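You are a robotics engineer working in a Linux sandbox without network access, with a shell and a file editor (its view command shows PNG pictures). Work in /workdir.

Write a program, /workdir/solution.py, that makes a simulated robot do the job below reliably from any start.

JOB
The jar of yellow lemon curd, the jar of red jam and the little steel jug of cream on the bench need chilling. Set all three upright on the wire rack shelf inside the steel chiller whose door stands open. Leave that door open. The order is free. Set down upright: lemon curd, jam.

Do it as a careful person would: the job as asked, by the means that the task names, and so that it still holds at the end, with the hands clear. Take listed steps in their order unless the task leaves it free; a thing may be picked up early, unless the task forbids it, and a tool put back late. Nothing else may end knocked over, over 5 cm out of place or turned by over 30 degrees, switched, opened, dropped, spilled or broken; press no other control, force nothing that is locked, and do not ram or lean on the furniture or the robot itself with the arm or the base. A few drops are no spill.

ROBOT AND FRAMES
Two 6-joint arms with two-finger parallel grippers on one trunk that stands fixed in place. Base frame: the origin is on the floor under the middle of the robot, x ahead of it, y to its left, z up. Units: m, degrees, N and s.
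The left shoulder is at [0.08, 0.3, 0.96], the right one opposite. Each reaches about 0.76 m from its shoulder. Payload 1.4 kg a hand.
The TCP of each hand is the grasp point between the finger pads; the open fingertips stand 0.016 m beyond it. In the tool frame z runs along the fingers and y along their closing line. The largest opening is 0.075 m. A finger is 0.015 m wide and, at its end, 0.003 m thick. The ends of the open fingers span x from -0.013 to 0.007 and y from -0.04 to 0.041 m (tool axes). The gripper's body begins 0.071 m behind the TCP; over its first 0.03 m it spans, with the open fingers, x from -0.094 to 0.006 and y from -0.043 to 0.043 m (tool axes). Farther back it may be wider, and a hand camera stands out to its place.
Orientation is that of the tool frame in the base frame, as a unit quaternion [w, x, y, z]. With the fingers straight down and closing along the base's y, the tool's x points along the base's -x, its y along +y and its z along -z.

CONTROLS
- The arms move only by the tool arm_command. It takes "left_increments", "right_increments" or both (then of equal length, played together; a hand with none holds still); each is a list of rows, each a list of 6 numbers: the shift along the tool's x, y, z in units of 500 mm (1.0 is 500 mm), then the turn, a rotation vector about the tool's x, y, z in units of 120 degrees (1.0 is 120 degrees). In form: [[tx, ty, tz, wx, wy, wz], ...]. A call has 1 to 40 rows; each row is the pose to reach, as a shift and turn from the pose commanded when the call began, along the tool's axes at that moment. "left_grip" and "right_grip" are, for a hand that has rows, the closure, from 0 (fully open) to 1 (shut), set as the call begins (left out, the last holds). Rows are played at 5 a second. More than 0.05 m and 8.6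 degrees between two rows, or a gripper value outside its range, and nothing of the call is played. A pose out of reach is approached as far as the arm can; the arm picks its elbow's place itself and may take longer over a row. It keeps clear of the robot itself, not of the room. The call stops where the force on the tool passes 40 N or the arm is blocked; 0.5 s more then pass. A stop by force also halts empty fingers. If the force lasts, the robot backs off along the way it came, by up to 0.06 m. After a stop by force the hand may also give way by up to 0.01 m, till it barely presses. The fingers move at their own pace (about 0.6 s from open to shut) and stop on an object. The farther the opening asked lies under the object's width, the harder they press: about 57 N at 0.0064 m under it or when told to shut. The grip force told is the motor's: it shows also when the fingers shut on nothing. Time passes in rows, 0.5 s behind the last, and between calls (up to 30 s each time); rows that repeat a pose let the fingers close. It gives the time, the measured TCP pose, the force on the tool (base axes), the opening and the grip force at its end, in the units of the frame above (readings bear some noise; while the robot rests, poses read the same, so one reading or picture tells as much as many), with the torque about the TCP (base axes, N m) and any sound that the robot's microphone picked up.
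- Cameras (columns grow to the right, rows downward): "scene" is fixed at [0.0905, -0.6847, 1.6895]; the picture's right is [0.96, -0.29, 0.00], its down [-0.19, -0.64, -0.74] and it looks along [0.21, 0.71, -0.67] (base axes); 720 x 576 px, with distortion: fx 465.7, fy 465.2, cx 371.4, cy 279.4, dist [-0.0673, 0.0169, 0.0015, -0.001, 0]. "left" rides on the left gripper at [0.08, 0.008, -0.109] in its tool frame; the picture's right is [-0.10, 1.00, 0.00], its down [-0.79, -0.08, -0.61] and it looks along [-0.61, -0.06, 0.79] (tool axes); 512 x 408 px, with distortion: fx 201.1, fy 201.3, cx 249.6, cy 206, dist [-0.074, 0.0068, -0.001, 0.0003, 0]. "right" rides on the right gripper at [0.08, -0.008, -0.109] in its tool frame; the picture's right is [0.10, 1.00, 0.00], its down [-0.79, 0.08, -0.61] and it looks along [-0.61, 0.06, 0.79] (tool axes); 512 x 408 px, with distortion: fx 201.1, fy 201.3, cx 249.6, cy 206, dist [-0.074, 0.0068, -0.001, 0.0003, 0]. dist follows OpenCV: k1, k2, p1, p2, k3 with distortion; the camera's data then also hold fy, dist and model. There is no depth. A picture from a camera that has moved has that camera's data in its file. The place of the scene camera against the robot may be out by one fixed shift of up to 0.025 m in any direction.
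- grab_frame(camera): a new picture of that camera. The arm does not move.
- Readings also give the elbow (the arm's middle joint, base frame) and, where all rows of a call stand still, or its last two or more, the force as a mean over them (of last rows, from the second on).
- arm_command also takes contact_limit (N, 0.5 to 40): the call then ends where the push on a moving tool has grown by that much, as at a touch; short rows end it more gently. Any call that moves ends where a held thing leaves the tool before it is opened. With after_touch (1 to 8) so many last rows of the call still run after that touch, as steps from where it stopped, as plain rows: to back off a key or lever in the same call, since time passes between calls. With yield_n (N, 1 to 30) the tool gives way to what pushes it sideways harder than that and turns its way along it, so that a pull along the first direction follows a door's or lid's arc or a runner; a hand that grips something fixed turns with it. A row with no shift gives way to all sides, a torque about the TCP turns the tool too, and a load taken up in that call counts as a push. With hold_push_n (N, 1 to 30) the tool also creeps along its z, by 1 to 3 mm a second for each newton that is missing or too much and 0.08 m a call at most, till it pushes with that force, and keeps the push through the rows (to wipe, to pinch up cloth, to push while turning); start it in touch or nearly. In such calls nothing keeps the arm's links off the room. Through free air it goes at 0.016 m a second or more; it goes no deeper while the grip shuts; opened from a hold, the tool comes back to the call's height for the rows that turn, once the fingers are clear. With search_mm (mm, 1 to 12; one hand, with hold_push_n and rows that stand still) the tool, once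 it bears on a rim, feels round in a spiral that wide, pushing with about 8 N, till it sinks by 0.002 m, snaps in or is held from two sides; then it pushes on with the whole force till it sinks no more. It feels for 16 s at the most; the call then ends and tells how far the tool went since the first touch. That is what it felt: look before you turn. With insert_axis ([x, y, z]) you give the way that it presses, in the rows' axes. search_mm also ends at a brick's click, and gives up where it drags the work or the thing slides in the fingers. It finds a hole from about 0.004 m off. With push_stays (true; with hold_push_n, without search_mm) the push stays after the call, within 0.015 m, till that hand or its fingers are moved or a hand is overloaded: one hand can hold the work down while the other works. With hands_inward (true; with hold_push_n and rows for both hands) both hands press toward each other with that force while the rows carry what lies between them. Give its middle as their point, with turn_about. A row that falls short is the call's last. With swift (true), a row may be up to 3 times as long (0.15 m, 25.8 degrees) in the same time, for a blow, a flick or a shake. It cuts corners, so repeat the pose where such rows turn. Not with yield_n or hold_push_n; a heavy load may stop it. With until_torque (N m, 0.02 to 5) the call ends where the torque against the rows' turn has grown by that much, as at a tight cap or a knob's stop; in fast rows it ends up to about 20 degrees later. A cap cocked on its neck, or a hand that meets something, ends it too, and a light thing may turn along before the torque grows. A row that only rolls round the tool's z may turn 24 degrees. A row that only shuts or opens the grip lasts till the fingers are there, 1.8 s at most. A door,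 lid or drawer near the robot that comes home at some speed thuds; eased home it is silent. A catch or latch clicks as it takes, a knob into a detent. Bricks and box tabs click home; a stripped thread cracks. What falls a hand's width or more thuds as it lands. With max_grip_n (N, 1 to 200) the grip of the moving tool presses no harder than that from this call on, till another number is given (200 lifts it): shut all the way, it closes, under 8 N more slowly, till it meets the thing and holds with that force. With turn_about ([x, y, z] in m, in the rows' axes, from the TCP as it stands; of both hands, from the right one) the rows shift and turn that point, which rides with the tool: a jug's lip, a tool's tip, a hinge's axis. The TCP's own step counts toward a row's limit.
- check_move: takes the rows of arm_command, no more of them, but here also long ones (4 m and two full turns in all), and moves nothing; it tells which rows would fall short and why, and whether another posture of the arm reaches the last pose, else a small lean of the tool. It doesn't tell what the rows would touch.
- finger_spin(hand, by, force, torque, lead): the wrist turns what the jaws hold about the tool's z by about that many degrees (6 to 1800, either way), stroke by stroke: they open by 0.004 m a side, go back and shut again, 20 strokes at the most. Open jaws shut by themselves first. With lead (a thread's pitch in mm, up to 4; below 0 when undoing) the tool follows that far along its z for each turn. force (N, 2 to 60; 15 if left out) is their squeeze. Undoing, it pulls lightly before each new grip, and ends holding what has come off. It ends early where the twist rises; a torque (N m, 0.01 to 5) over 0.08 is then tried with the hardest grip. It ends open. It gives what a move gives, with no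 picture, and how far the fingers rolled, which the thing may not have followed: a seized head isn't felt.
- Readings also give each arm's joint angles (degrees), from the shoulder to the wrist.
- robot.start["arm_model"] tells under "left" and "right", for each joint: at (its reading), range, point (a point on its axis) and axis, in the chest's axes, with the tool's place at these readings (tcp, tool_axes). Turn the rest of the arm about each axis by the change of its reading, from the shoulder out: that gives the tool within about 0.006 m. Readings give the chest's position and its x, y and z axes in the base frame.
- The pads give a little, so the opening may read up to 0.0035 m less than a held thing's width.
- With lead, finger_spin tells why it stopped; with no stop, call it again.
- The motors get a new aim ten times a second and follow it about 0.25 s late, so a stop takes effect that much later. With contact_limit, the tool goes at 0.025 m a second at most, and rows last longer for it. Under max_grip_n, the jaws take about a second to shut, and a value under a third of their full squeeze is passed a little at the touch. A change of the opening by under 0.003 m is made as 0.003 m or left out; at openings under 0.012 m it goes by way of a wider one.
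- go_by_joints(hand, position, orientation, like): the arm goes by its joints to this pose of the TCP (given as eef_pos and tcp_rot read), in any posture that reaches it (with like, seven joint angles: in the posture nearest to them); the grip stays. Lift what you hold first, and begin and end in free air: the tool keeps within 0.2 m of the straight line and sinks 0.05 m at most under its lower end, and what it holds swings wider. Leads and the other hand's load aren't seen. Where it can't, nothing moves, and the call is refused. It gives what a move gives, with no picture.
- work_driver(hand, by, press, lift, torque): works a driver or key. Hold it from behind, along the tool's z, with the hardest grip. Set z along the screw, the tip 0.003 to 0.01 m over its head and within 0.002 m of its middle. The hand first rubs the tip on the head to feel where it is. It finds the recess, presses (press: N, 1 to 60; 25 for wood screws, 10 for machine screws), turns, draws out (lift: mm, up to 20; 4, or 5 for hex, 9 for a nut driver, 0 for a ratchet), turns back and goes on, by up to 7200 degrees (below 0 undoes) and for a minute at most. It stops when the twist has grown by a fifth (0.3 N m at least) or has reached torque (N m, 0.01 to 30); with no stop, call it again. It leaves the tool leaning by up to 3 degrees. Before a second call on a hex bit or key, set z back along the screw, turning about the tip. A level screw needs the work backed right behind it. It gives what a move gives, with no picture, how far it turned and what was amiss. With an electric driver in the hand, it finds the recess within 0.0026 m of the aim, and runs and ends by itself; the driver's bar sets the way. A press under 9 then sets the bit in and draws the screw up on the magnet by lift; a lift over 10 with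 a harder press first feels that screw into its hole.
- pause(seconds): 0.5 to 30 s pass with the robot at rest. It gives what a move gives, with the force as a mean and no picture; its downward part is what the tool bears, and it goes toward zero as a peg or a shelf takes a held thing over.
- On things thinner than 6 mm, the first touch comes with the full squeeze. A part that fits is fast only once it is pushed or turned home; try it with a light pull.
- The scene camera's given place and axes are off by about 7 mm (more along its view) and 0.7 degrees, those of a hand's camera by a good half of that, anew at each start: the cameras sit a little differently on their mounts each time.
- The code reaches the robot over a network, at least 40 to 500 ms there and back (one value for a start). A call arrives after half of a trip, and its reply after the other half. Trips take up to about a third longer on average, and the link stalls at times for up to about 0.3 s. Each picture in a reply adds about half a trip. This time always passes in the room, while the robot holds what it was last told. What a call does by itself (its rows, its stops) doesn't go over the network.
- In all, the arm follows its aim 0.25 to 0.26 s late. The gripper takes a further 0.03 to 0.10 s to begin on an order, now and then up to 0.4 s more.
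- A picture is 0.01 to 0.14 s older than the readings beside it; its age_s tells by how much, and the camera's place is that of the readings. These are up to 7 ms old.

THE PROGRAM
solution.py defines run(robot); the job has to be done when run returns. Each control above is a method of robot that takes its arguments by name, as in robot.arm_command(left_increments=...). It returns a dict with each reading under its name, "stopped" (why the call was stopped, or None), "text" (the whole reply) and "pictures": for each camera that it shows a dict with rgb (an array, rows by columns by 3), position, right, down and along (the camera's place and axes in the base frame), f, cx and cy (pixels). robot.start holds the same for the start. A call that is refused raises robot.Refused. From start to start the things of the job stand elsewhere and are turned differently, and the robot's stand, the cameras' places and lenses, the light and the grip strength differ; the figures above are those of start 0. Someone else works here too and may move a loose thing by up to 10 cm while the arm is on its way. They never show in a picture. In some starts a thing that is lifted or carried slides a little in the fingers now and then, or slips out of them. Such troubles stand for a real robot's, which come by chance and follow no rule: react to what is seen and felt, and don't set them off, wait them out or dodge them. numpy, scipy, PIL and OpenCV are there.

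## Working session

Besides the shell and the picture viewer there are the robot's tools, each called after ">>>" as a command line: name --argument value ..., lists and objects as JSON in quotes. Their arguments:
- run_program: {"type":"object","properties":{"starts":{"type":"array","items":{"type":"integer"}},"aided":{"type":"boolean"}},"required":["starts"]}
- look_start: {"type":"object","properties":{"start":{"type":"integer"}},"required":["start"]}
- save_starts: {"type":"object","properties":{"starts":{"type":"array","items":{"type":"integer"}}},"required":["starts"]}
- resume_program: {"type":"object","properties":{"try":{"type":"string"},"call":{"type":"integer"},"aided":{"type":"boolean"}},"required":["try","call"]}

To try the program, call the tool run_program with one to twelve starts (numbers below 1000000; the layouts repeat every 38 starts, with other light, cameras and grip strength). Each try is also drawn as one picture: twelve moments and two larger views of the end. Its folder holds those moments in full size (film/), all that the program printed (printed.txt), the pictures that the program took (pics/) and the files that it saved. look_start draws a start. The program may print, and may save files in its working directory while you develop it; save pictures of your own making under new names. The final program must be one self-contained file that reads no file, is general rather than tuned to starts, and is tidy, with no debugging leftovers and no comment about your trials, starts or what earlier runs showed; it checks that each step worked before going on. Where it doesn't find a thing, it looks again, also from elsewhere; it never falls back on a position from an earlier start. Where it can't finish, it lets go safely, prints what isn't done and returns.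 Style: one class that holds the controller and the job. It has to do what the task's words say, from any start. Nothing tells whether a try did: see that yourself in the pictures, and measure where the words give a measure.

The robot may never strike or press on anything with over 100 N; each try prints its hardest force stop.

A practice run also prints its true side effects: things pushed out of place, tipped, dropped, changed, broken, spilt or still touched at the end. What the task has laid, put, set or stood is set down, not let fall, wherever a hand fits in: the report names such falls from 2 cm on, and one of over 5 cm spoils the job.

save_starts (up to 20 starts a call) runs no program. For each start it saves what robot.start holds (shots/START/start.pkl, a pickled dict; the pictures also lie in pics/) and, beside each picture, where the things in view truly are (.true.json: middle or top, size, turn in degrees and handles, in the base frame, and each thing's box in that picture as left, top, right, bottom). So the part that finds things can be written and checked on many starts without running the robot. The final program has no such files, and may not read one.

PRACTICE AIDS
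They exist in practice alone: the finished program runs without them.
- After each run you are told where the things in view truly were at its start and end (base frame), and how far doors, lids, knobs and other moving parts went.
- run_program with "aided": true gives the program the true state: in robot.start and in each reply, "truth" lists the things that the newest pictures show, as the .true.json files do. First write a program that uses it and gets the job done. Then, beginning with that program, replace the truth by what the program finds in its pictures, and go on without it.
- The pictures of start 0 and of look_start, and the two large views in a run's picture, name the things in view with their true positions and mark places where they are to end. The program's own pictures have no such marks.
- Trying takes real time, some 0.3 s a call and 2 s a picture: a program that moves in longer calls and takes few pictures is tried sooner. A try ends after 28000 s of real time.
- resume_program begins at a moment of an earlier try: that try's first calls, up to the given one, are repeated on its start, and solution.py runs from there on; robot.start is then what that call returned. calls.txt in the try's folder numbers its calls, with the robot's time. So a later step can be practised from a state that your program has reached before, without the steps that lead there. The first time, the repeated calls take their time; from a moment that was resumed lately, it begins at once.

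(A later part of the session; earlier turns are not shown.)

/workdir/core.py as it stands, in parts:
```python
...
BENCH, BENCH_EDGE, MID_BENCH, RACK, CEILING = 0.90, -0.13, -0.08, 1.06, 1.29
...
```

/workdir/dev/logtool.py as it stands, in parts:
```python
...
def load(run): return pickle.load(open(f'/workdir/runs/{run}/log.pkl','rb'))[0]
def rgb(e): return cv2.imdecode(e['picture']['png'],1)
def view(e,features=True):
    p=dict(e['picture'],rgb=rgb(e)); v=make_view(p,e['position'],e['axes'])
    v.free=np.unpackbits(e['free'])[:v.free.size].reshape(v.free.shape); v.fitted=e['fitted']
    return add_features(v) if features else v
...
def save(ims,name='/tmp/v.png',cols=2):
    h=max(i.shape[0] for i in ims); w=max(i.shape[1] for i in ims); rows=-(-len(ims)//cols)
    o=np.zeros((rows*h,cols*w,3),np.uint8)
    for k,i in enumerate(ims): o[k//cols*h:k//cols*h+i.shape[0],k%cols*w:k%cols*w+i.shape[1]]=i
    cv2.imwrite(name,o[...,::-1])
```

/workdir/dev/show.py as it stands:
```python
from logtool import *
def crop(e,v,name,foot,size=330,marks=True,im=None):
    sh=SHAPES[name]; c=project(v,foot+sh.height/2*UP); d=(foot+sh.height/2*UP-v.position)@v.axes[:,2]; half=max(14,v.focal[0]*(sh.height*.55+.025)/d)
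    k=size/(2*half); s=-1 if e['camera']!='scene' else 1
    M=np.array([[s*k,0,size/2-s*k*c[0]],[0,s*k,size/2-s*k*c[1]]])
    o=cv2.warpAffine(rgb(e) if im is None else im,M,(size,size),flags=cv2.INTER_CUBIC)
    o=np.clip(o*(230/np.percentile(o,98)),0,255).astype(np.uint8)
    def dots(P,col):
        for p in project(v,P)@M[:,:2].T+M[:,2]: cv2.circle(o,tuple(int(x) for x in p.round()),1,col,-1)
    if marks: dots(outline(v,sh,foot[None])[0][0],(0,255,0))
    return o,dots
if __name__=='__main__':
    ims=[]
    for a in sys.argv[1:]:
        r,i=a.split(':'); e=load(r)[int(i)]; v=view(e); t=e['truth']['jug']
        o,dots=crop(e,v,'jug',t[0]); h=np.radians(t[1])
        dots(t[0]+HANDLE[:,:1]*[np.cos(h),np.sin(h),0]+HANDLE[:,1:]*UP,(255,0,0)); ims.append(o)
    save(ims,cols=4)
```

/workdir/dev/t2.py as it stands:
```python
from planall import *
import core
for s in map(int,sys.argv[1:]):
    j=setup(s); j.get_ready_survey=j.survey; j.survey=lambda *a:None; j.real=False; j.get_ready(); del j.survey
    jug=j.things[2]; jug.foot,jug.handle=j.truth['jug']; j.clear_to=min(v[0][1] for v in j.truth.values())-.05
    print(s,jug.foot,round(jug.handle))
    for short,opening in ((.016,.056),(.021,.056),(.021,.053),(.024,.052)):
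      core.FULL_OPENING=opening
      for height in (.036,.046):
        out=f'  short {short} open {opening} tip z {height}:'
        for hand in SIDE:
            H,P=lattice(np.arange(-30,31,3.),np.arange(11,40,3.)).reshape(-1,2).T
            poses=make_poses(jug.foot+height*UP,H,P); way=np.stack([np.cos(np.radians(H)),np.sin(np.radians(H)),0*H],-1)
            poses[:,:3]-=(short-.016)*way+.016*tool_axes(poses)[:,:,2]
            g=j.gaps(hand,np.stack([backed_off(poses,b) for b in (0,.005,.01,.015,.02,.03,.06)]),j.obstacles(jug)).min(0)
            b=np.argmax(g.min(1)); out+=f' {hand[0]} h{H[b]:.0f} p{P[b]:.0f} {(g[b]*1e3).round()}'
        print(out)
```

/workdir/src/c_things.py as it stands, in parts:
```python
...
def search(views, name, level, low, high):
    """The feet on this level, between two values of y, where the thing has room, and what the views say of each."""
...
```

```bash
cd /workdir && cat src/b_vision.py src/c_things.py
```

```text
# Fitting a camera to the known edges of the furniture.

STEP, BRIGHT, DARK = 0, 1, 2
SOLIDS = np.array([
    [[0.002, -0.248, 0.922], [0.44, -0.222, 1.398]], [[0.002, 0.222, 0.922], [0.44, 0.248, 1.398]],
    [[0.002, -0.248, 1.292], [0.44, 0.248, 1.398]], [[0.002, -0.248, 0.922], [0.44, 0.248, 0.948]],
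    [[0.012, -0.826, 0.922], [0.5, -0.337, 1.29]], [[0.033, -0.827, 0.922], [0.5, -0.333, 1.397]],
    [[-0.53, 0.217, 0.923], [-0.038, 0.244, 1.286]], [[-0.128, -2.0, 0.0], [0.6, 0.3, 0.897]]])
SWITCHES = {"green": np.array([-0.005, -0.17, 1.346]), "red": np.array([0.025, -0.75, 1.346])}


def line_points(start, end, count, kind=STEP):
    """Rows [point, direction, kind] along a straight edge."""
    start, way = np.array(start, float), np.subtract(end, start)
    return [(*(start + (i + 0.5) / count * way), *(way / np.linalg.norm(way)), kind) for i in range(count)]


def furniture_edges():
    rows = []

    def line(start, end, weight, kind=STEP):
        count = max(2, round(np.linalg.norm(np.subtract(end, start)) * weight / 0.016))
        rows.extend(line_points(start, end, count, kind))

    fronts = [(0.0, -0.25, 0.25, 0.921, 1.40, 1), (0.0, -0.22, 0.22, 0.95, 1.291, 1),  # chiller and its opening
              (-0.002, -0.034, 0.034, 1.3325, 1.3575, 3), (0.028, -0.614, -0.546, 1.3325, 1.3575, 3),  # displays
              (0.03, -0.83, -0.33, 1.293, 1.40, 1),  # prover: panel, door and window
              (0.01, -0.828, -0.332, 0.922, 1.288, 1), (0.01, -0.78, -0.38, 0.96, 1.25, 1)]
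    for x, right, left, low, high, weight in fronts:
        corners = [(x, right, low), (x, left, low), (x, left, high), (x, right, high)]
        for start, end in zip(corners, corners[1:] + corners[:1]):
            line(start, end, weight)
    for x, y in ((0.0, -0.25), (0.0, 0.25), (0.03, -0.33)):  # tops of the cabinets
        line((x, y, 1.40), (x + 0.44, y, 1.40), 0.5)
    for z in (0.922, 1.288):  # open door
        line((-0.035, 0.212, z), (-0.533, 0.212, z), 0.3)
    line((BENCH_EDGE, 0.25, BENCH), (BENCH_EDGE, -1.0, BENCH), 0.7)
    line((0.014, -0.215, 1.0565), (0.014, 0.215, 1.0565), 1, BRIGHT)  # front wire of the rack
    for radius, count in ((0.0745, 24), (0.0495, 16), (0.0245, 8)):  # fan guard
        for angle in np.arange(count) * 2 * np.pi / count:
            cos, sin = np.cos(angle), np.sin(angle)
            rows.append((0.398, radius * cos, 1.18 + radius * sin, 0, -sin, cos, DARK))
    return np.array(rows)


def finger_edges():
    """Edges of the open fingers in the tool frame."""
    lines = [((0.006, 0.0396, 0.015), (0.006, 0.0439, -0.008), 8), ((0.006, 0.0445, -0.012), (0.006, 0.0569, -0.042), 10),
             ((-0.0128, 0.0375, 0.008), (-0.041, 0.0375, -0.035), 12)]
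    return np.array([row for mirror in ([1, 1, 1], [1, -1, 1]) for start, end, count in lines
                     for row in line_points(np.multiply(start, mirror), np.multiply(end, mirror), count)])


EDGES, FINGER_EDGES = furniture_edges(), finger_edges()


def camera_pose(picture):
    left, _, right = np.linalg.svd(np.array([picture["right"], picture["down"], picture["along"]]).T)
    return np.array(picture["position"], float), left @ right


def make_view(picture, position, axes):
    shade = np.log(cv2.GaussianBlur(picture["rgb"].astype(np.float32), (0, 0), 0.7) + 14)
    return SimpleNamespace(
        shade=shade, grey=shade.mean(2), free=np.ones(shade.shape[:2], np.uint8), position=position, axes=axes,
        focal=np.array([picture["f"], picture["fy"]]), centre=np.array([picture["cx"], picture["cy"]]),
        dist=np.array(picture["dist"], float))


def placed_at(view, position, axes):
    return SimpleNamespace(**{**vars(view), "position": position, "axes": axes})


def moved(view, change, pivot):
    """The view shifted by change[:3] and turned about the pivot by change[3:]."""
    spin = Rotation.from_rotvec(change[3:]).as_matrix()
    return placed_at(view, pivot + change[:3] + spin @ (view.position - pivot), spin @ view.axes)


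def project(view, points):
    local = (points - view.position) @ view.axes
    depth = np.maximum(local[..., 2], 1e-3)
    x, y = local[..., 0] / depth, local[..., 1] / depth
    k1, k2, p1, p2, k3 = view.dist
    r2 = np.minimum(x * x + y * y, 5.0)
    gain = 1 + r2 * (k1 + r2 * (k2 + r2 * k3))
    bent = [x * gain + 2 * p1 * x * y + p2 * (r2 + 2 * x * x), y * gain + 2 * p2 * x * y + p1 * (r2 + 2 * y * y)]
    return np.stack(bent, -1) * view.focal + view.centre


def ray(view, pixel):
    matrix = np.array([[view.focal[0], 0, view.centre[0]], [0, view.focal[1], view.centre[1]], [0, 0, 1]])
    flat = cv2.undistortPoints(np.reshape(pixel, (1, 1, 2)).astype(float), matrix, view.dist)
    return view.axes @ np.r_[flat.ravel(), 1]


def lookup(image, pixels, order=0):
    return map_coordinates(image, [pixels[..., 1], pixels[..., 0]], order=order)


def in_sight(view, points):
    """Which points lie in the picture, hidden neither by furniture nor by what is masked."""
    pixels = project(view, points)
    height, width = view.grey.shape
    seen = ((points - view.position) @ view.axes[:, 2] > 0.02) & (pixels.min(-1) > 3)
    seen &= (pixels[..., 0] < width - 4) & (pixels[..., 1] < height - 4) & (lookup(view.free, pixels) > 0)
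    way = (view.position - points)[..., None, :] + 1e-9
    near, far = (SOLIDS[:, 0] - points[..., None, :]) / way, (SOLIDS[:, 1] - points[..., None, :]) / way
    enter, leave = np.minimum(near, far).max(-1), np.maximum(near, far).min(-1)
    return seen & ~((enter < leave) & (leave > 0) & (enter < 1)).any(-1)


def mask(view, corners, border=0):
    """Hides the hull of these points from all that reads the view."""
    corners = corners[(corners - view.position) @ view.axes[:, 2] > 0.02]
    if len(corners) > 2:
        hull = cv2.convexHull(np.clip(project(view, corners), -3000, 3000).round().astype(np.int32))
        view.free = cv2.fillConvexPoly(view.free.copy(), hull, 0)
        if border:
            cv2.polylines(view.free, [hull], True, 0, 2 * border)


def mask_own_hand(view, tcp, axes, opening):
    half = opening / 2
    parts = [[(x, y, z) for x in (-0.094, 0.006) for y in (-0.045, 0.045) for z in (-0.063, -0.09)],
             [(x, y, z) for x in (-0.075, -0.012) for y in (-0.032, 0.032) for z in (-0.09, -0.15)]]
    for sign in (-1, 1):
        parts.append([(x, sign * y, z) for x in (-0.094, 0.006) for y in (half, half + 0.027) for z in (-0.046, -0.07)]
                     + [(x, sign * y, 0.016) for x in (-0.008, 0.006) for y in (half, half + 0.003)])
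    for corners in parts:
        mask(view, tcp + np.array(corners) @ axes.T, 4)


def mask_balls(view, centres, radii):
    depths = (centres - view.position) @ view.axes[:, 2]
    for pixel, radius, depth in zip(project(view, centres), radii, depths):
        if depth > radius and np.abs(pixel).max() < 2000:
            cv2.circle(view.free, pixel.round().astype(int).tolist(), int(view.focal[0] * radius / depth) + 2, 0, -1)


def edge_profiles(view, edges, reach):
    """For each edge point: its pixel, its normal, and the picture's edges along that normal by half pixels."""
    pixels = project(view, edges[:, :3])
    tangent = project(view, edges[:, :3] + 1e-3 * edges[:, 3:6]) - pixels
    tangent /= np.linalg.norm(tangent, axis=1, keepdims=True) + 1e-9
    normal = tangent[:, ::-1] * [-1, 1]
    spots = pixels[:, None] + np.arange(-reach - 3, reach + 3.1, 0.5)[:, None] * normal[:, None]
    spots = np.clip(spots, 3, np.array(view.grey.shape[::-1]) - 4)
    strip = np.mean([lookup(view.grey, spots + slide * tangent[:, None], 1) for slide in (-2.4, -0.8, 0.8, 2.4)], 0)
    middle, before, after = strip[:, 6:-6], strip[:, 1:-11], strip[:, 11:-1]
    kind = edges[:, 6:7]
    answer = np.select([kind == BRIGHT, kind == DARK],
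                       [middle - np.maximum(before, after), np.minimum(before, after) - middle],
                       np.abs(strip[:, 8:-4] - strip[:, 4:-8]))
    answer = np.maximum(answer - 0.02, 0) * lookup(view.free, spots[:, 6:-6])
    return pixels, normal, (answer >= maximum_filter1d(answer, 5, axis=1)) * answer / (answer + 0.06)


def widen(peaks, sigma):
    reach = int(5 * sigma) + 1
    padded = np.pad(peaks, ((0, 0), (reach, reach)))
    wide = np.zeros_like(peaks)
    for shift in range(2 * reach + 1):
        weight = np.exp(-0.5 * ((shift - reach) * 0.5 / sigma) ** 2)
        np.maximum(wide, padded[:, shift:shift + peaks.shape[1]] * weight, out=wide)
    return wide


def register(view, pivot, spread, rng, edges=None):
    """The change of the view that lays the edges best on the picture, how well they match, and their number.

    The spread tells how far the view may be off. Without edges, those of the furniture in sight are used.
    """
    change = np.zeros(6)
    for reach, blurs, scale in ((40, (6, 4, 3, 2, 1.5), 1.0), (14, (2, 1.5, 1.2), 0.25), (6, (1.0, 0.8, 0.8), 0.08)):
        now, coarse = moved(view, change, pivot), scale == 1
        seen = EDGES[in_sight(now, EDGES[:, :3])] if edges is None else edges
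        if len(seen) < 30:
            return np.zeros(6), 0.0, 0
        pixels, normal, peaks = edge_profiles(now, seen, reach)
        nudged = [project(moved(view, change + 1e-4 * unit, pivot), seen[:, :3]) for unit in np.eye(6)]
        slope = ((np.array(nudged) - pixels) * normal).sum(-1) / 1e-4
        tries = rng.normal(size=(4000 if coarse else 1000, 6)) * spread * scale
        tries[0] = 0
        for blur in blurs:
            wide = widen(peaks, blur)
            wide -= wide.mean(1, keepdims=True) * coarse
            index = np.clip(np.rint(2 * (tries @ slope + reach)).astype(int), 0, wide.shape[1] - 1)
            score = wide[np.arange(len(seen)), index].sum(1) - (((change + tries) / spread) ** 2).sum(1)
            best = tries[np.argsort(-score)[:40 if coarse else 10]]
            firmness = np.diag((0.4 * spread) ** -2) + slope @ slope.T / len(seen) / (0.35 * blur) ** 2
            scatter = rng.normal(size=(len(best) * 50, 6)) @ np.linalg.cholesky(np.linalg.inv(firmness)).T
            tries = np.concatenate([best, np.repeat(best, 50, 0) + scatter])
        change = change + best[0]
    return change, score.max() / len(seen), len(seen)


# Finding the chiller and the things.

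BINS = 12
SURE = 0.15
HANDLE_TURNS = np.arange(0.0, 360.0, 6.0)


def ramp(value, low, high):
    return np.clip((value - low) / (high - low), 0, 1)


def add_features(view):
    """Adds to the view its edges by direction, sharp and widened, and its maps of colours."""
    y, x = np.mgrid[-5:6, -5:6]
    answers = []
    for angle in np.arange(BINS) * np.pi / BINS:
        along, across = x * np.cos(angle) + y * np.sin(angle), y * np.cos(angle) - x * np.sin(angle)
        kernel = across * np.exp(-0.5 * (across / 0.8) ** 2 - 0.5 * (along / 1.8) ** 2)
        slopes = cv2.filter2D(view.shade, -1, 2 * kernel / np.abs(kernel).sum())
        answers.append(np.sqrt((slopes ** 2).mean(2)))
    answers = np.array(answers)
    answers = np.maximum(answers - 1.3 * np.roll(answers, BINS // 2, 0) - 0.012, 0)
    view.sharp = np.sqrt(answers / (answers + 0.25))
    wide = [cv2.GaussianBlur(cv2.dilate(layer, np.ones((3, 3))), (0, 0), 0.8) for layer in answers / (answers + 0.05)]
    view.wide = np.array([layer - cv2.blur(layer, (21, 21)) for layer in wide])
    red, green, blue = view.shade.transpose(2, 0, 1)
    ruddy, warm = red - green, green - blue
    ruddy, warm = ruddy - np.median(ruddy), warm - np.median(warm)
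    view.gold = ramp(warm, 0.15, 0.4) * ramp(ruddy, 0.0, 0.08) * ramp(ruddy, 0.55, 0.4)
    view.red = ramp(ruddy, 0.25, 0.5) * ramp(warm, 0.3, 0.1)
    view.green = ramp(ruddy, -0.25, -0.5)
    view.yellow = ramp(warm, 0.3, 0.6) * ramp(ruddy, 0.2, 0.1)
    return view


def edge_answer(view, layers, points, tangents, order=0):
    """How strongly the picture shows edges of these directions at these points."""
    pixels = project(view, points)
    heading = project(view, points + 1e-3 * tangents) - pixels
    bins = np.rint(np.arctan2(heading[..., 1], heading[..., 0]) / np.pi * BINS) % BINS
    return map_coordinates(layers, [bins, pixels[..., 1], pixels[..., 0]], order=order) * lookup(view.free, pixels)


def find_chiller(picture, rng):
    """The axes and origin of the room in the base frame and the picture's view in the room, or None."""
    position, axes = camera_pose(picture)
    view = add_features(make_view(picture, position, axes))
    edges = EDGES[EDGES[:, 6] == STEP]
    guesses = []
    for colour, switch in SWITCHES.items():
        _, _, stats, centres = cv2.connectedComponentsWithStats((getattr(view, colour) > 0.9).astype(np.uint8))
        for area, pixel in zip(stats[1:, 4], centres[1:]):
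            way = ray(view, pixel)
            for drop in np.arange(-0.03, 0.031, 0.01):
                distance = (switch[2] + drop - position[2]) / way[2]
                if not (distance > 0.1 and 1e-4 < area * (distance / view.focal[0]) ** 2 < 1.2e-3):
                    continue
                for spin in turn("z", np.arange(-90, 90, 2.0)[:, None]):
                    guess = placed_at(view, switch - spin @ (distance * way), spin @ axes)
                    if guess.position[0] < 0.15:
                        guesses.append((edge_answer(guess, view.wide, edges[:, :3], edges[:, 3:6]).sum(), guess))
    fits = []
    for _, guess in sorted(guesses, key=lambda pair: -pair[0])[:4]:
        change, match, count = register(guess, SWITCHES["green"], np.array([0.015] * 3 + [0.012, 0.012, 0.025]), rng)
        if match > 0.25:
            fits.append((match * count, moved(guess, change, SWITCHES["green"])))
    if not fits:
        return None
    view = max(fits, key=lambda pair: pair[0])[1]
    spin = axes @ view.axes.T
    room = turn("z", np.degrees(np.arctan2(spin[1, 0] - spin[0, 1], spin[0, 0] + spin[1, 1])))
    return room, (position - room @ view.position) * [1, 1, 0], view


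def around(view, feet, radius, height, angle):
    """Points on upright circles about the feet, at angles from the side that faces the camera."""
    to_camera = view.position - feet
    angle = np.arctan2(to_camera[:, 1], to_camera[:, 0])[:, None] + angle
    outward = np.stack([np.cos(angle), np.sin(angle), 0 * angle], -1)
    return feet[:, None] + np.reshape(radius, (-1, 1)) * outward + np.reshape(height, (-1, 1)) * UP, outward


def outline(view, shape, feet):
    """Points and directions of the edges that an upright thing shows if it stands at these feet."""
    distance = np.linalg.norm((view.position - feet)[:, :2], axis=1, keepdims=True)
    points, tangents = [], []
    for r0, z0, r1, z1, count in shape.walls:
        radius = np.linspace(r0, r1, count)
        for side in (-1, 1):
            grazing = side * np.arccos(np.minimum(radius / distance, 1))
            wall, outward = around(view, feet, radius, np.linspace(z0, z1, count), grazing)
            points.append(wall)
            tangents.append(UP + outward * (r1 - r0) / (z1 - z0))
    for radius, height, is_top, count in shape.rims:
        angle = np.linspace(-1.25, 1.25, count)
        if is_top and view.position[2] > feet[:, 2].mean() + height + 0.01:
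            angle = np.r_[angle, angle + np.pi]
        rim, outward = around(view, feet, radius, height, angle)
        points.append(rim)
        tangents.append(np.cross(UP, outward))
    return np.concatenate(points, 1), np.concatenate(tangents, 1)


def likeness(view, name, feet):
    """For each foot, how much the view speaks for the named thing standing there (or, below 0, against it)."""
    shape = SHAPES[name]
    points, tangents = outline(view, shape, feet)
    seen = np.repeat(in_sight(view, points[:, ::2]), 2, 1)
    score = (edge_answer(view, view.wide, points, tangents) * seen).mean(1)
    height, angle = lattice(np.linspace(0.01, 0.055, 5), np.linspace(-0.9, 0.9, 5)).reshape(-1, 2).T
    body, outward = around(view, feet, shape.radius - 0.003, height, angle)
    if shape is JUG:  # bright steel shows upright streaks, and nothing across them
        upright = edge_answer(view, view.sharp, body, UP).mean(1)
        across = edge_answer(view, view.sharp, body, np.cross(UP, outward)).mean(1)
        return score + (0.45 * upright - 0.3 * across - 0.22) * seen.mean(1)
    lid = around(view, feet, 0.0325, 0.103 + height / 6, angle)[0]
    filling = view.red if name == "jam" else np.maximum(view.yellow, view.green)
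    colour = np.sqrt(lookup(view.gold, project(view, lid)).mean(1) * lookup(filling, project(view, body)).mean(1))
    return score + (0.6 * colour - 0.36) * seen.mean(1)


def search(views, name, level, low, high):
    """The feet on this level, between two values of y, where the thing has room, and what the views say of each."""
    depths = np.arange(-0.12, 0.1, 0.003) if level == BENCH else np.arange(0.025, 0.2, 0.003)
    feet = lattice(depths, np.arange(low, high, 0.003), [level])[:, :, 0]
    roomy = box_distance(feet + 0.045 * UP, FURNITURE) > SHAPES[name].radius - 0.01
    parts, total = np.array_split(feet[roomy], roomy.sum() // 3000 + 1), 0
    for view in views:
        score = np.full(roomy.shape, -1.0)
        score[roomy] = np.concatenate([likeness(view, name, part) for part in parts])
        total = total + 0.4 * score + 0.6 * maximum_filter(score, 5)
    return feet[roomy], total[roomy]


def sharpen(view, shape, foot, reach, lowest=0.0):
    """The foot near this one whose outline, from the lowest height on, lies best on the view's edges."""
    toward = (foot - view.position) * [1, 1, 0] / np.linalg.norm((foot - view.position)[:2])
    axes = np.array([toward, np.cross(UP, toward), UP]) * np.reshape(reach, (3, 1))
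    best = np.zeros(3)
    for layers, size in ((view.wide, 1.0), (view.sharp, 0.35), (view.sharp, 0.1)):
        steps = best + lattice(*[np.linspace(-size, size, 11)] * 3).reshape(-1, 3)
        points, tangents = outline(view, shape, foot + steps @ axes)
        middle = points[len(points) // 2]
        used = in_sight(view, middle) & (middle[:, 2] > foot[2] + best @ axes[:, 2] + lowest - 1e-3)
        score = edge_answer(view, layers, points[:, used], tangents[:, used], 1).sum(1) / max(used.sum(), 25)
        best = steps[np.argmax(score - 0.03 * (steps ** 2).sum(1))]
    return foot + best @ axes


def handle_votes(view, foot):
    """For each of HANDLE_TURNS, how much the view speaks for the jug's handle pointing that way."""
    outward = turn("z", HANDLE_TURNS[:, None])[:, None, :, 0]
    bends = foot + HANDLE[:, :1] * outward + HANDLE[:, 1:] * UP
    tangents = np.repeat(np.diff(bends, axis=1), 2, 1)
    points = np.repeat(bends[:, :-1], 2, 1) + np.tile([[0.25], [0.75]], (len(HANDLE) - 1, 1)) * tangents
    to_camera = (view.position - points) / np.linalg.norm(view.position - points, axis=-1, keepdims=True)
    sight = points + np.arange(0, 0.08, 0.008)[:, None, None, None] * to_camera
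    behind = post_distance(sight, [(*foot[:2], 0.025, foot[2] + JUG.height)]).min(0) < 0
    answer = edge_answer(view, view.wide, points, tangents * 100) - 0.1
    return (answer * (in_sight(view, points) & ~behind)).mean(1)


def hide(view, shape, foot):
    """Masks a thing in the view."""
    ring = around(view, foot[None], 1.0, 0.0, np.arange(12) * np.pi / 6)[1][0]
    levels = [(radius, z) for r0, z0, r1, z1, _ in shape.walls for radius, z in ((r0, z0), (r1, z1))]
    mask(view, np.concatenate([foot + radius * ring + z * UP for radius, z in levels + [(shape.radius, 0)]]), 1)
```

```bash
cd /workdir && cat /tmp/exp_m.py; cat dev/planall.py; cat dev/sub.py; ls runs | tail -30
```

```text
import numpy as np
from scipy.spatial.transform import Rotation
PUSHES, CASES = PARAMS
class X:
    def __init__(s,robot):
        s.robot=robot; s.r=robot.start; s.aim=s.read(); s.R=s.aim[1]
    def read(s): return np.array(s.r['left_eef_pos']),Rotation.from_quat(np.roll(s.r['left_tcp_rot'],-1)).as_matrix()
    def go(s,p,step=.01,**k):
        (q,Q),(a,A)=s.read(),s.aim; d=p-q; rv=Rotation.from_matrix(Q.T@s.R).as_rotvec(degrees=True)
        n=int(np.linalg.norm(d)/step)+1 if not k else 4
        s.r=s.robot.arm_command(left_increments=[list(np.r_[d@A/.5,rv/120]*(i+1)/n) for i in range(n)],**k)
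        s.aim=s.read() if s.r['stopped'] else (a+d,A@Rotation.from_rotvec(rv,degrees=True).as_matrix())
        return s.r['stopped']
    def grip(s,c,f=200): s.r=s.robot.arm_command(left_increments=[[0]*6]*5,left_grip=c,max_grip_n=f); return s.wf()
    def wf(s): return s.r['left_gripper_width'],s.r['left_grip_force']
    def jug(s):
        t=[x for x in s.robot.grab_frame(camera='left')['truth'] if 'curd' in x['name']] or [x for x in s.robot.grab_frame(camera='scene')['truth'] if 'curd' in x['name']]
        t=t[0]; a=np.radians(t['yaw']); return np.array(t['centre'])-0*np.array([np.cos(a),np.sin(a),0]),t['tilt'],t['yaw']

def run(robot):
    np.set_printoptions(precision=3,suppress=True)
    x=X(robot); c,tilt,yaw=x.jug(); p0=x.read()[0]; off=p0-c; f=x.R[:,2]*[1,1,0]; f/=np.linalg.norm(f); print(off,f,np.degrees(np.arcsin(-x.R[2,2])))
    def rel(d,step=.004):
        n=int(np.linalg.norm(d)/step)+1; a,A=x.aim
        x.r=robot.arm_command(left_increments=[list(np.r_[d@A/.5,0,0,0]*(i+1)/n) for i in range(n)]); x.aim=(a+d,A)
        if x.r['stopped']: print(x.r['stopped'])
    x.go(p0-.07*f); x.grip(1,15)
    for h in PUSHES:
        c,tilt,yaw=x.jug(); p=c+off-.06*f+[0,0,h-.1]; x.go(p); x.go(p); x.go(p+.012*f); x.go(p+.018*f); j=x.jug(); print('push',h,((j[0]-c)*1e3).round(),j[1:]); x.go(p); print('   back',((x.jug()[0]-c)*1e3).round())
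    x.go(p0-.07*f+[0,0,.04])
    for ahead,press,pull in CASES:
        c,tilt,yaw=x.jug(); p=c+off+(ahead-.016)*f+[0,0,.036]
        x.go(p); x.go(p); z=[]
        a0=x.aim[0].copy()
        for k in range(16):
            rel(np.array([0,0,-.008])); lag=(x.read()[0]-x.aim[0])[2]-(p-a0)[2]; z.append(round(lag*1e3))
            if lag>press: break
        print('ahead',ahead,'lag',z,'z',(x.read()[0]-p)[2].round(4),x.r['left_contact_force'],x.jug()[0]-c)
        q=x.read()[0]
        for k in range(3):
            rel(-f*pull/3); j=x.jug(); print('  hand',((x.read()[0]-q)*1e3).round(),'jar',((j[0]-c)*1e3).round(),j[1:],x.r['left_contact_force'])
            if j[1]>8: break
        rel(np.array([0,0,(a0-x.aim[0])[2]+.005])); j=x.jug(); print('  after',((j[0]-c)*1e3).round(),j[1:])
        if j[1]>10: return
import sys,time,pickle,copy; sys.path.insert(0,'/workdir')
from core import *
import lib
from t2 import truefoot,NAMES
np.set_printoptions(suppress=True,linewidth=200,precision=3)
class Ideal(ChillerJob):
    def calibrate(self,h): return None
    def pose(self,h): return self.P[h].copy()
    def follow(self,h,n,*a): self.P[h]=np.array(n[-1]); self.low=min(self.low,0)
    def settle(self,h,g,*a): self.P[h]=np.array(g)
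    def send(self,h,p,l): self.P[h]=np.array(p[-1])
    def set_fingers(self,h,c): pass
    def opening(self,h): return self.hold.width
    def find_room(self): pass
    def survey(self,*a):
        for t in self.things: t.seen=True
        self.clear_to=min([t.foot[1]-.05 for t in self.things if not t.on_rack]+[self.clear_to or 0])
    def look(self,*a): pass
    def locate(self,v,t): t.seen=True
    def look_closely(self,h,t): return True
    def measure_sag(self,h): return 0.002
    def route(self,h,goal,wary=False):
        if self.problems is not None: self.problems.append(copy.deepcopy((self.s,h,goal,wary,self.P,self.things,self.held and self.held.name,self.clear_to,self.axes,self.origin)))
        r=super().route(h,goal,wary) if self.real else [goal]
        if self.real:
            g=self.gaps(h,subdivide([self.P[h],*r],.005),self.obstacles(self.held),self.held); self.worst.append((g.min(),g.min(0).argmin(),min(g[0].min(),g[-1].min())))
        return r
    def pick(self,h,t,grip):
        self.now=t; self.g=self.gaps(h,grip[None],self.obstacles(t),opening=self.hold.opening).min(); super().pick(h,t,grip)
    def put(self,h,target):
        t=self.held; m=self.move; g2=self.gaps(h,target[None],self.obstacles(t)).min()
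        self.out+=f' | {t.name[:3]} {h[0]} {m.risk:.2f} {"TIPS" if m.hold is BY_TIPS else ""}h{m.grip[3]:.0f} p{m.grip[4]:.0f} g{self.g*1e3:.0f} {"" if target[2]>RACK else "RELAY"}y{target[1]:.2f} h{target[3]:.0f} g{g2*1e3:.0f}'
        super().put(h,target)
    def plan(self,first=None): self.move=super().plan(first); return self.move
def setup(s,real=True,problems=None):
    st=lib.start(s); j=Ideal(SimpleNamespace(start=st,Refused=KeyError)); yaw,o=lib.room(s); j.axes=turn('z',np.degrees(yaw)); j.origin=o
    j.P={h:ChillerJob.pose(j,h) for h in SIDE}; j.s=s; j.low=0; j.real=real; j.problems=problems; j.worst=[]; j.out=f'{s:2d}'
    T=lib.truth(s); j.truth={t.name:(truefoot(T,t.name,yaw,o),T[NAMES[t.name]]['yaw']-np.degrees(yaw)) for t in j.things}
    return j
def play(j):
    j.get_ready_survey=j.survey; j.survey=lambda *a:None; j.get_ready(); del j.survey
    for t in j.things: t.foot,t.handle=j.truth[t.name]
    j.survey()
    for _ in range(7):
        if j.finished: break
        j.attempt(j.advance)
if __name__=='__main__':
  real=sys.argv[1]=='real'; problems=[]
  for s in [int(a) for a in sys.argv[2:]] or lib.STARTS:
    t0=time.time(); j=setup(s,real,problems); play(j)
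    print(j.out,'' if j.finished else 'UNFINISHED',*([f'routes {min(j.worst)[0]*1e3:.0f}/{min(j.worst)[1]}/{min(j.worst)[2]*1e3:.0f}'] if real else []),f'{time.time()-t0:.0f}s',flush=True)
  if len(sys.argv)==2: pickle.dump(problems,open('/tmp/problems.pkl','wb'))
def sub(path, old, new):
    s=open(path).read(); assert s.count(old)==1,(old,s.count(old)); open(path,'w').write(s.replace(old,new))
A,B,C,D,T='src/a_geometry.py','src/b_vision.py','src/c_things.py','src/d_job.py','dev/tail.py'
043_start86
043_start87
043_start88
043_start90
043_start91
043_start92
043_start93
043_start94
043_start95
043_start96
043_start97
044_start1
045_start79
046_start79
047_start79
048_start79
049_start100
049_start101
049_start102
049_start103
049_start104
049_start105
049_start106
049_start107
049_start86
049_start93
049_start98
049_start99
050_start79
051_start94
```

```bash
cd /workdir && grep -n "LOST\|#3[4-9]\|#4[0-3]\|survey" runs/049_start101/log.txt | sed -n 1,200p | tail -50 | cut -c1-170; cat dev/show2.py dev/logtool.py
```

```text
57:169 survey lemon curd (9 -8 1)  
58:169 survey jam (1 3 1)  
59:169 survey jug (-2 2 0)  
63:186 #23 look survey left True (-1 1 -2) [-0.2 -0.7  0.3]
64:186 #24 look survey right True (4 -2 -4) [ 0.7  1.7 -2.2]
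65:186 survey lemon curd (-3 0 1)  
66:186 survey jam (1 2 1)  
67:186 survey jug (-2 1 0)  
82:237 MOVED strawberry jam jar (2 6 -34) tilt 0 survey
83:237 #30 look survey left True (-0 -2 1) [-0.2  0.2 -0.1]
84:237 #31 look survey right True (1 -1 2) [ 0.1 -0.5 -0.2]
85:237 survey lemon curd (0 -1 1)  
86:237 survey jam (3 1 1)  
87:237 survey jug (-2 3 0)  
91:255 #33 look survey left True (4 -2 -4) [-0.3 -0.3  1.2]
92:255 #34 look survey right True (-6 4 5) [-1.  -1.7  2.3]
93:255 survey lemon curd (0 -1 1)  
94:255 survey jam (0 0 1)  
95:255 survey jug (-2 2 0)  
100:266 #36 look approach left True (1 1 1) [0.4 0.5 0.2]
103:271 #37 look survey left True (1 1 -1) [0.4 0.1 0.1]
104:271 #38 look survey right True (0 0 -1) [ 0.1 -0.  -0.1]
105:271 survey lemon curd LOST
106:271 survey jam (0 2 1)  
107:271 survey jug (-2 1 0)  
109:288 #40 look survey left True (-3 -1 5) [-0.2 -0.2 -0.6]
110:288 #41 look survey right True (0 -0 1) [-0.  0. -0.]
111:288 survey lemon curd LOST
112:288 survey jam (0 1 1)  
113:288 survey jug (-2 -0 0)  
115:301 #43 look survey left True (1 1 -2) [ 0.5  0.4 -1.6]
116:301 #44 look survey right True (0 1 0) [ 0.1 -0.   0. ]
117:301 survey lemon curd (9 -5 1)  
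118:301 survey jam (0 0 1)  
119:301 survey jug (-2 2 0)  
122:318 #46 look survey left True (0 -0 -1) [-0.4 -1.   2.1]
123:318 #47 look survey right True (-0 -2 0) [-0.3  0.1 -0.1]
124:318 survey lemon curd (0 3 1)  
125:318 survey jam (0 2 1)  
126:318 survey jug (-2 1 0)  
141:386 #53 look survey left True (-2 0 -3) [ 0.1 -0.1 -0.6]
142:386 #54 look survey right True (2 0 4) [0.1 0.4 0.2]
143:386 survey lemon curd (6 -7 1)  
144:386 survey jam (2 0 1)  
145:386 survey jug (-2 -0 0)  
147:397 #56 look survey left True (-2 -1 2) [-0.6 -0.1  1.4]
148:397 #57 look survey right True (-1 0 1) [ 0.   0.2 -0.1]
149:397 survey lemon curd (15 -8 1)  
150:397 survey jam (2 2 1)  
151:397 survey jug (7 -1 0)  
from show import *
# usage: name RUN:idx ...   green = truth, magenta = belief after this look
name=sys.argv[1]; ims=[]
for a in sys.argv[2:]:
    r,i=a.split(':'); L=load(r); e=L[int(i)]; v=view(e); t=e['truth'][name]; b=L[min(int(i)+1,len(L)-1)]['belief'][name][0]
    ims.append(crop(e,v,name,t[0],marks=False)[0]); o,dots=crop(e,v,name,t[0])
    if b is not None: dots(outline(v,SHAPES[name],b[None])[0][0],(255,0,255))
    ims.append(o)
save(ims,cols=4)
import sys,pickle,glob; sys.path.insert(0,'/workdir')
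from core import *
np.set_printoptions(suppress=True,linewidth=200,precision=3)
def load(run): return pickle.load(open(f'/workdir/runs/{run}/log.pkl','rb'))[0]
def rgb(e): return cv2.imdecode(e['picture']['png'],1)
def view(e,features=True):
    p=dict(e['picture'],rgb=rgb(e)); v=make_view(p,e['position'],e['axes'])
    v.free=np.unpackbits(e['free'])[:v.free.size].reshape(v.free.shape); v.fitted=e['fitted']
    return add_features(v) if features else v
def runs(pat='*'): return sorted(f.split('/')[-2] for f in glob.glob(f'/workdir/runs/{pat}/log.pkl'))
def save(ims,name='/tmp/v.png',cols=2):
    h=max(i.shape[0] for i in ims); w=max(i.shape[1] for i in ims); rows=-(-len(ims)//cols)
    o=np.zeros((rows*h,cols*w,3),np.uint8)
    for k,i in enumerate(ims): o[k//cols*h:k//cols*h+i.shape[0],k%cols*w:k%cols*w+i.shape[1]]=i
    cv2.imwrite(name,o[...,::-1])
```

```bash
cd /workdir/dev && cat > /tmp/lost.py <<'E'
import sys; sys.path.insert(0,'/workdir/dev')
from logtool import *
L=load('049_start101')
for ids in ([30,31,32],[33,34,35],[37,38,39],[40,41,42],[43,44,45],[56,57,58]):
    t=L[ids[0]]['truth']['lemon curd'][0]; out=[]
    for i in ids:
        v=view(L[i]); feet,sc=search([v],'lemon curd',RACK,t[1]-.13,t[1]+.13); near=np.linalg.norm((feet-t)[:,:2],axis=1)<.015
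        out.append((round(sc[near].max(),2),round(sc.max(),2)))
    print(ids,t,out)
save([rgb(L[i]) for i in (37,38,39,40)])
E
python /tmp/lost.py
```

```text
[30, 31, 32] [ 0.076 -0.126  1.059] [(np.float64(0.47), np.float64(0.47)), (np.float64(0.1), np.float64(0.1)), (np.float64(-0.01), np.float64(0.0))]
[33, 34, 35] [ 0.076 -0.126  1.059] [(np.float64(0.0), np.float64(0.0)), (np.float64(0.0), np.float64(0.01)), (np.float64(-0.01), np.float64(0.0))]
[37, 38, 39] [ 0.076 -0.126  1.059] [(np.float64(-0.01), np.float64(0.01)), (np.float64(0.0), np.float64(0.0)), (np.float64(-0.01), np.float64(0.0))]
[40, 41, 42] [ 0.076 -0.126  1.059] [(np.float64(-0.04), np.float64(0.03)), (np.float64(0.0), np.float64(0.01)), (np.float64(-0.01), np.float64(0.0))]
[43, 44, 45] [ 0.076 -0.126  1.059] [(np.float64(0.22), np.float64(0.22)), (np.float64(0.0), np.float64(0.0)), (np.float64(-0.01), np.float64(0.0))]
[56, 57, 58] [ 0.076 -0.126  1.059] [(np.float64(0.44), np.float64(0.44)), (np.float64(0.0), np.float64(0.0)), (np.float64(-0.01), np.float64(0.0))]
```

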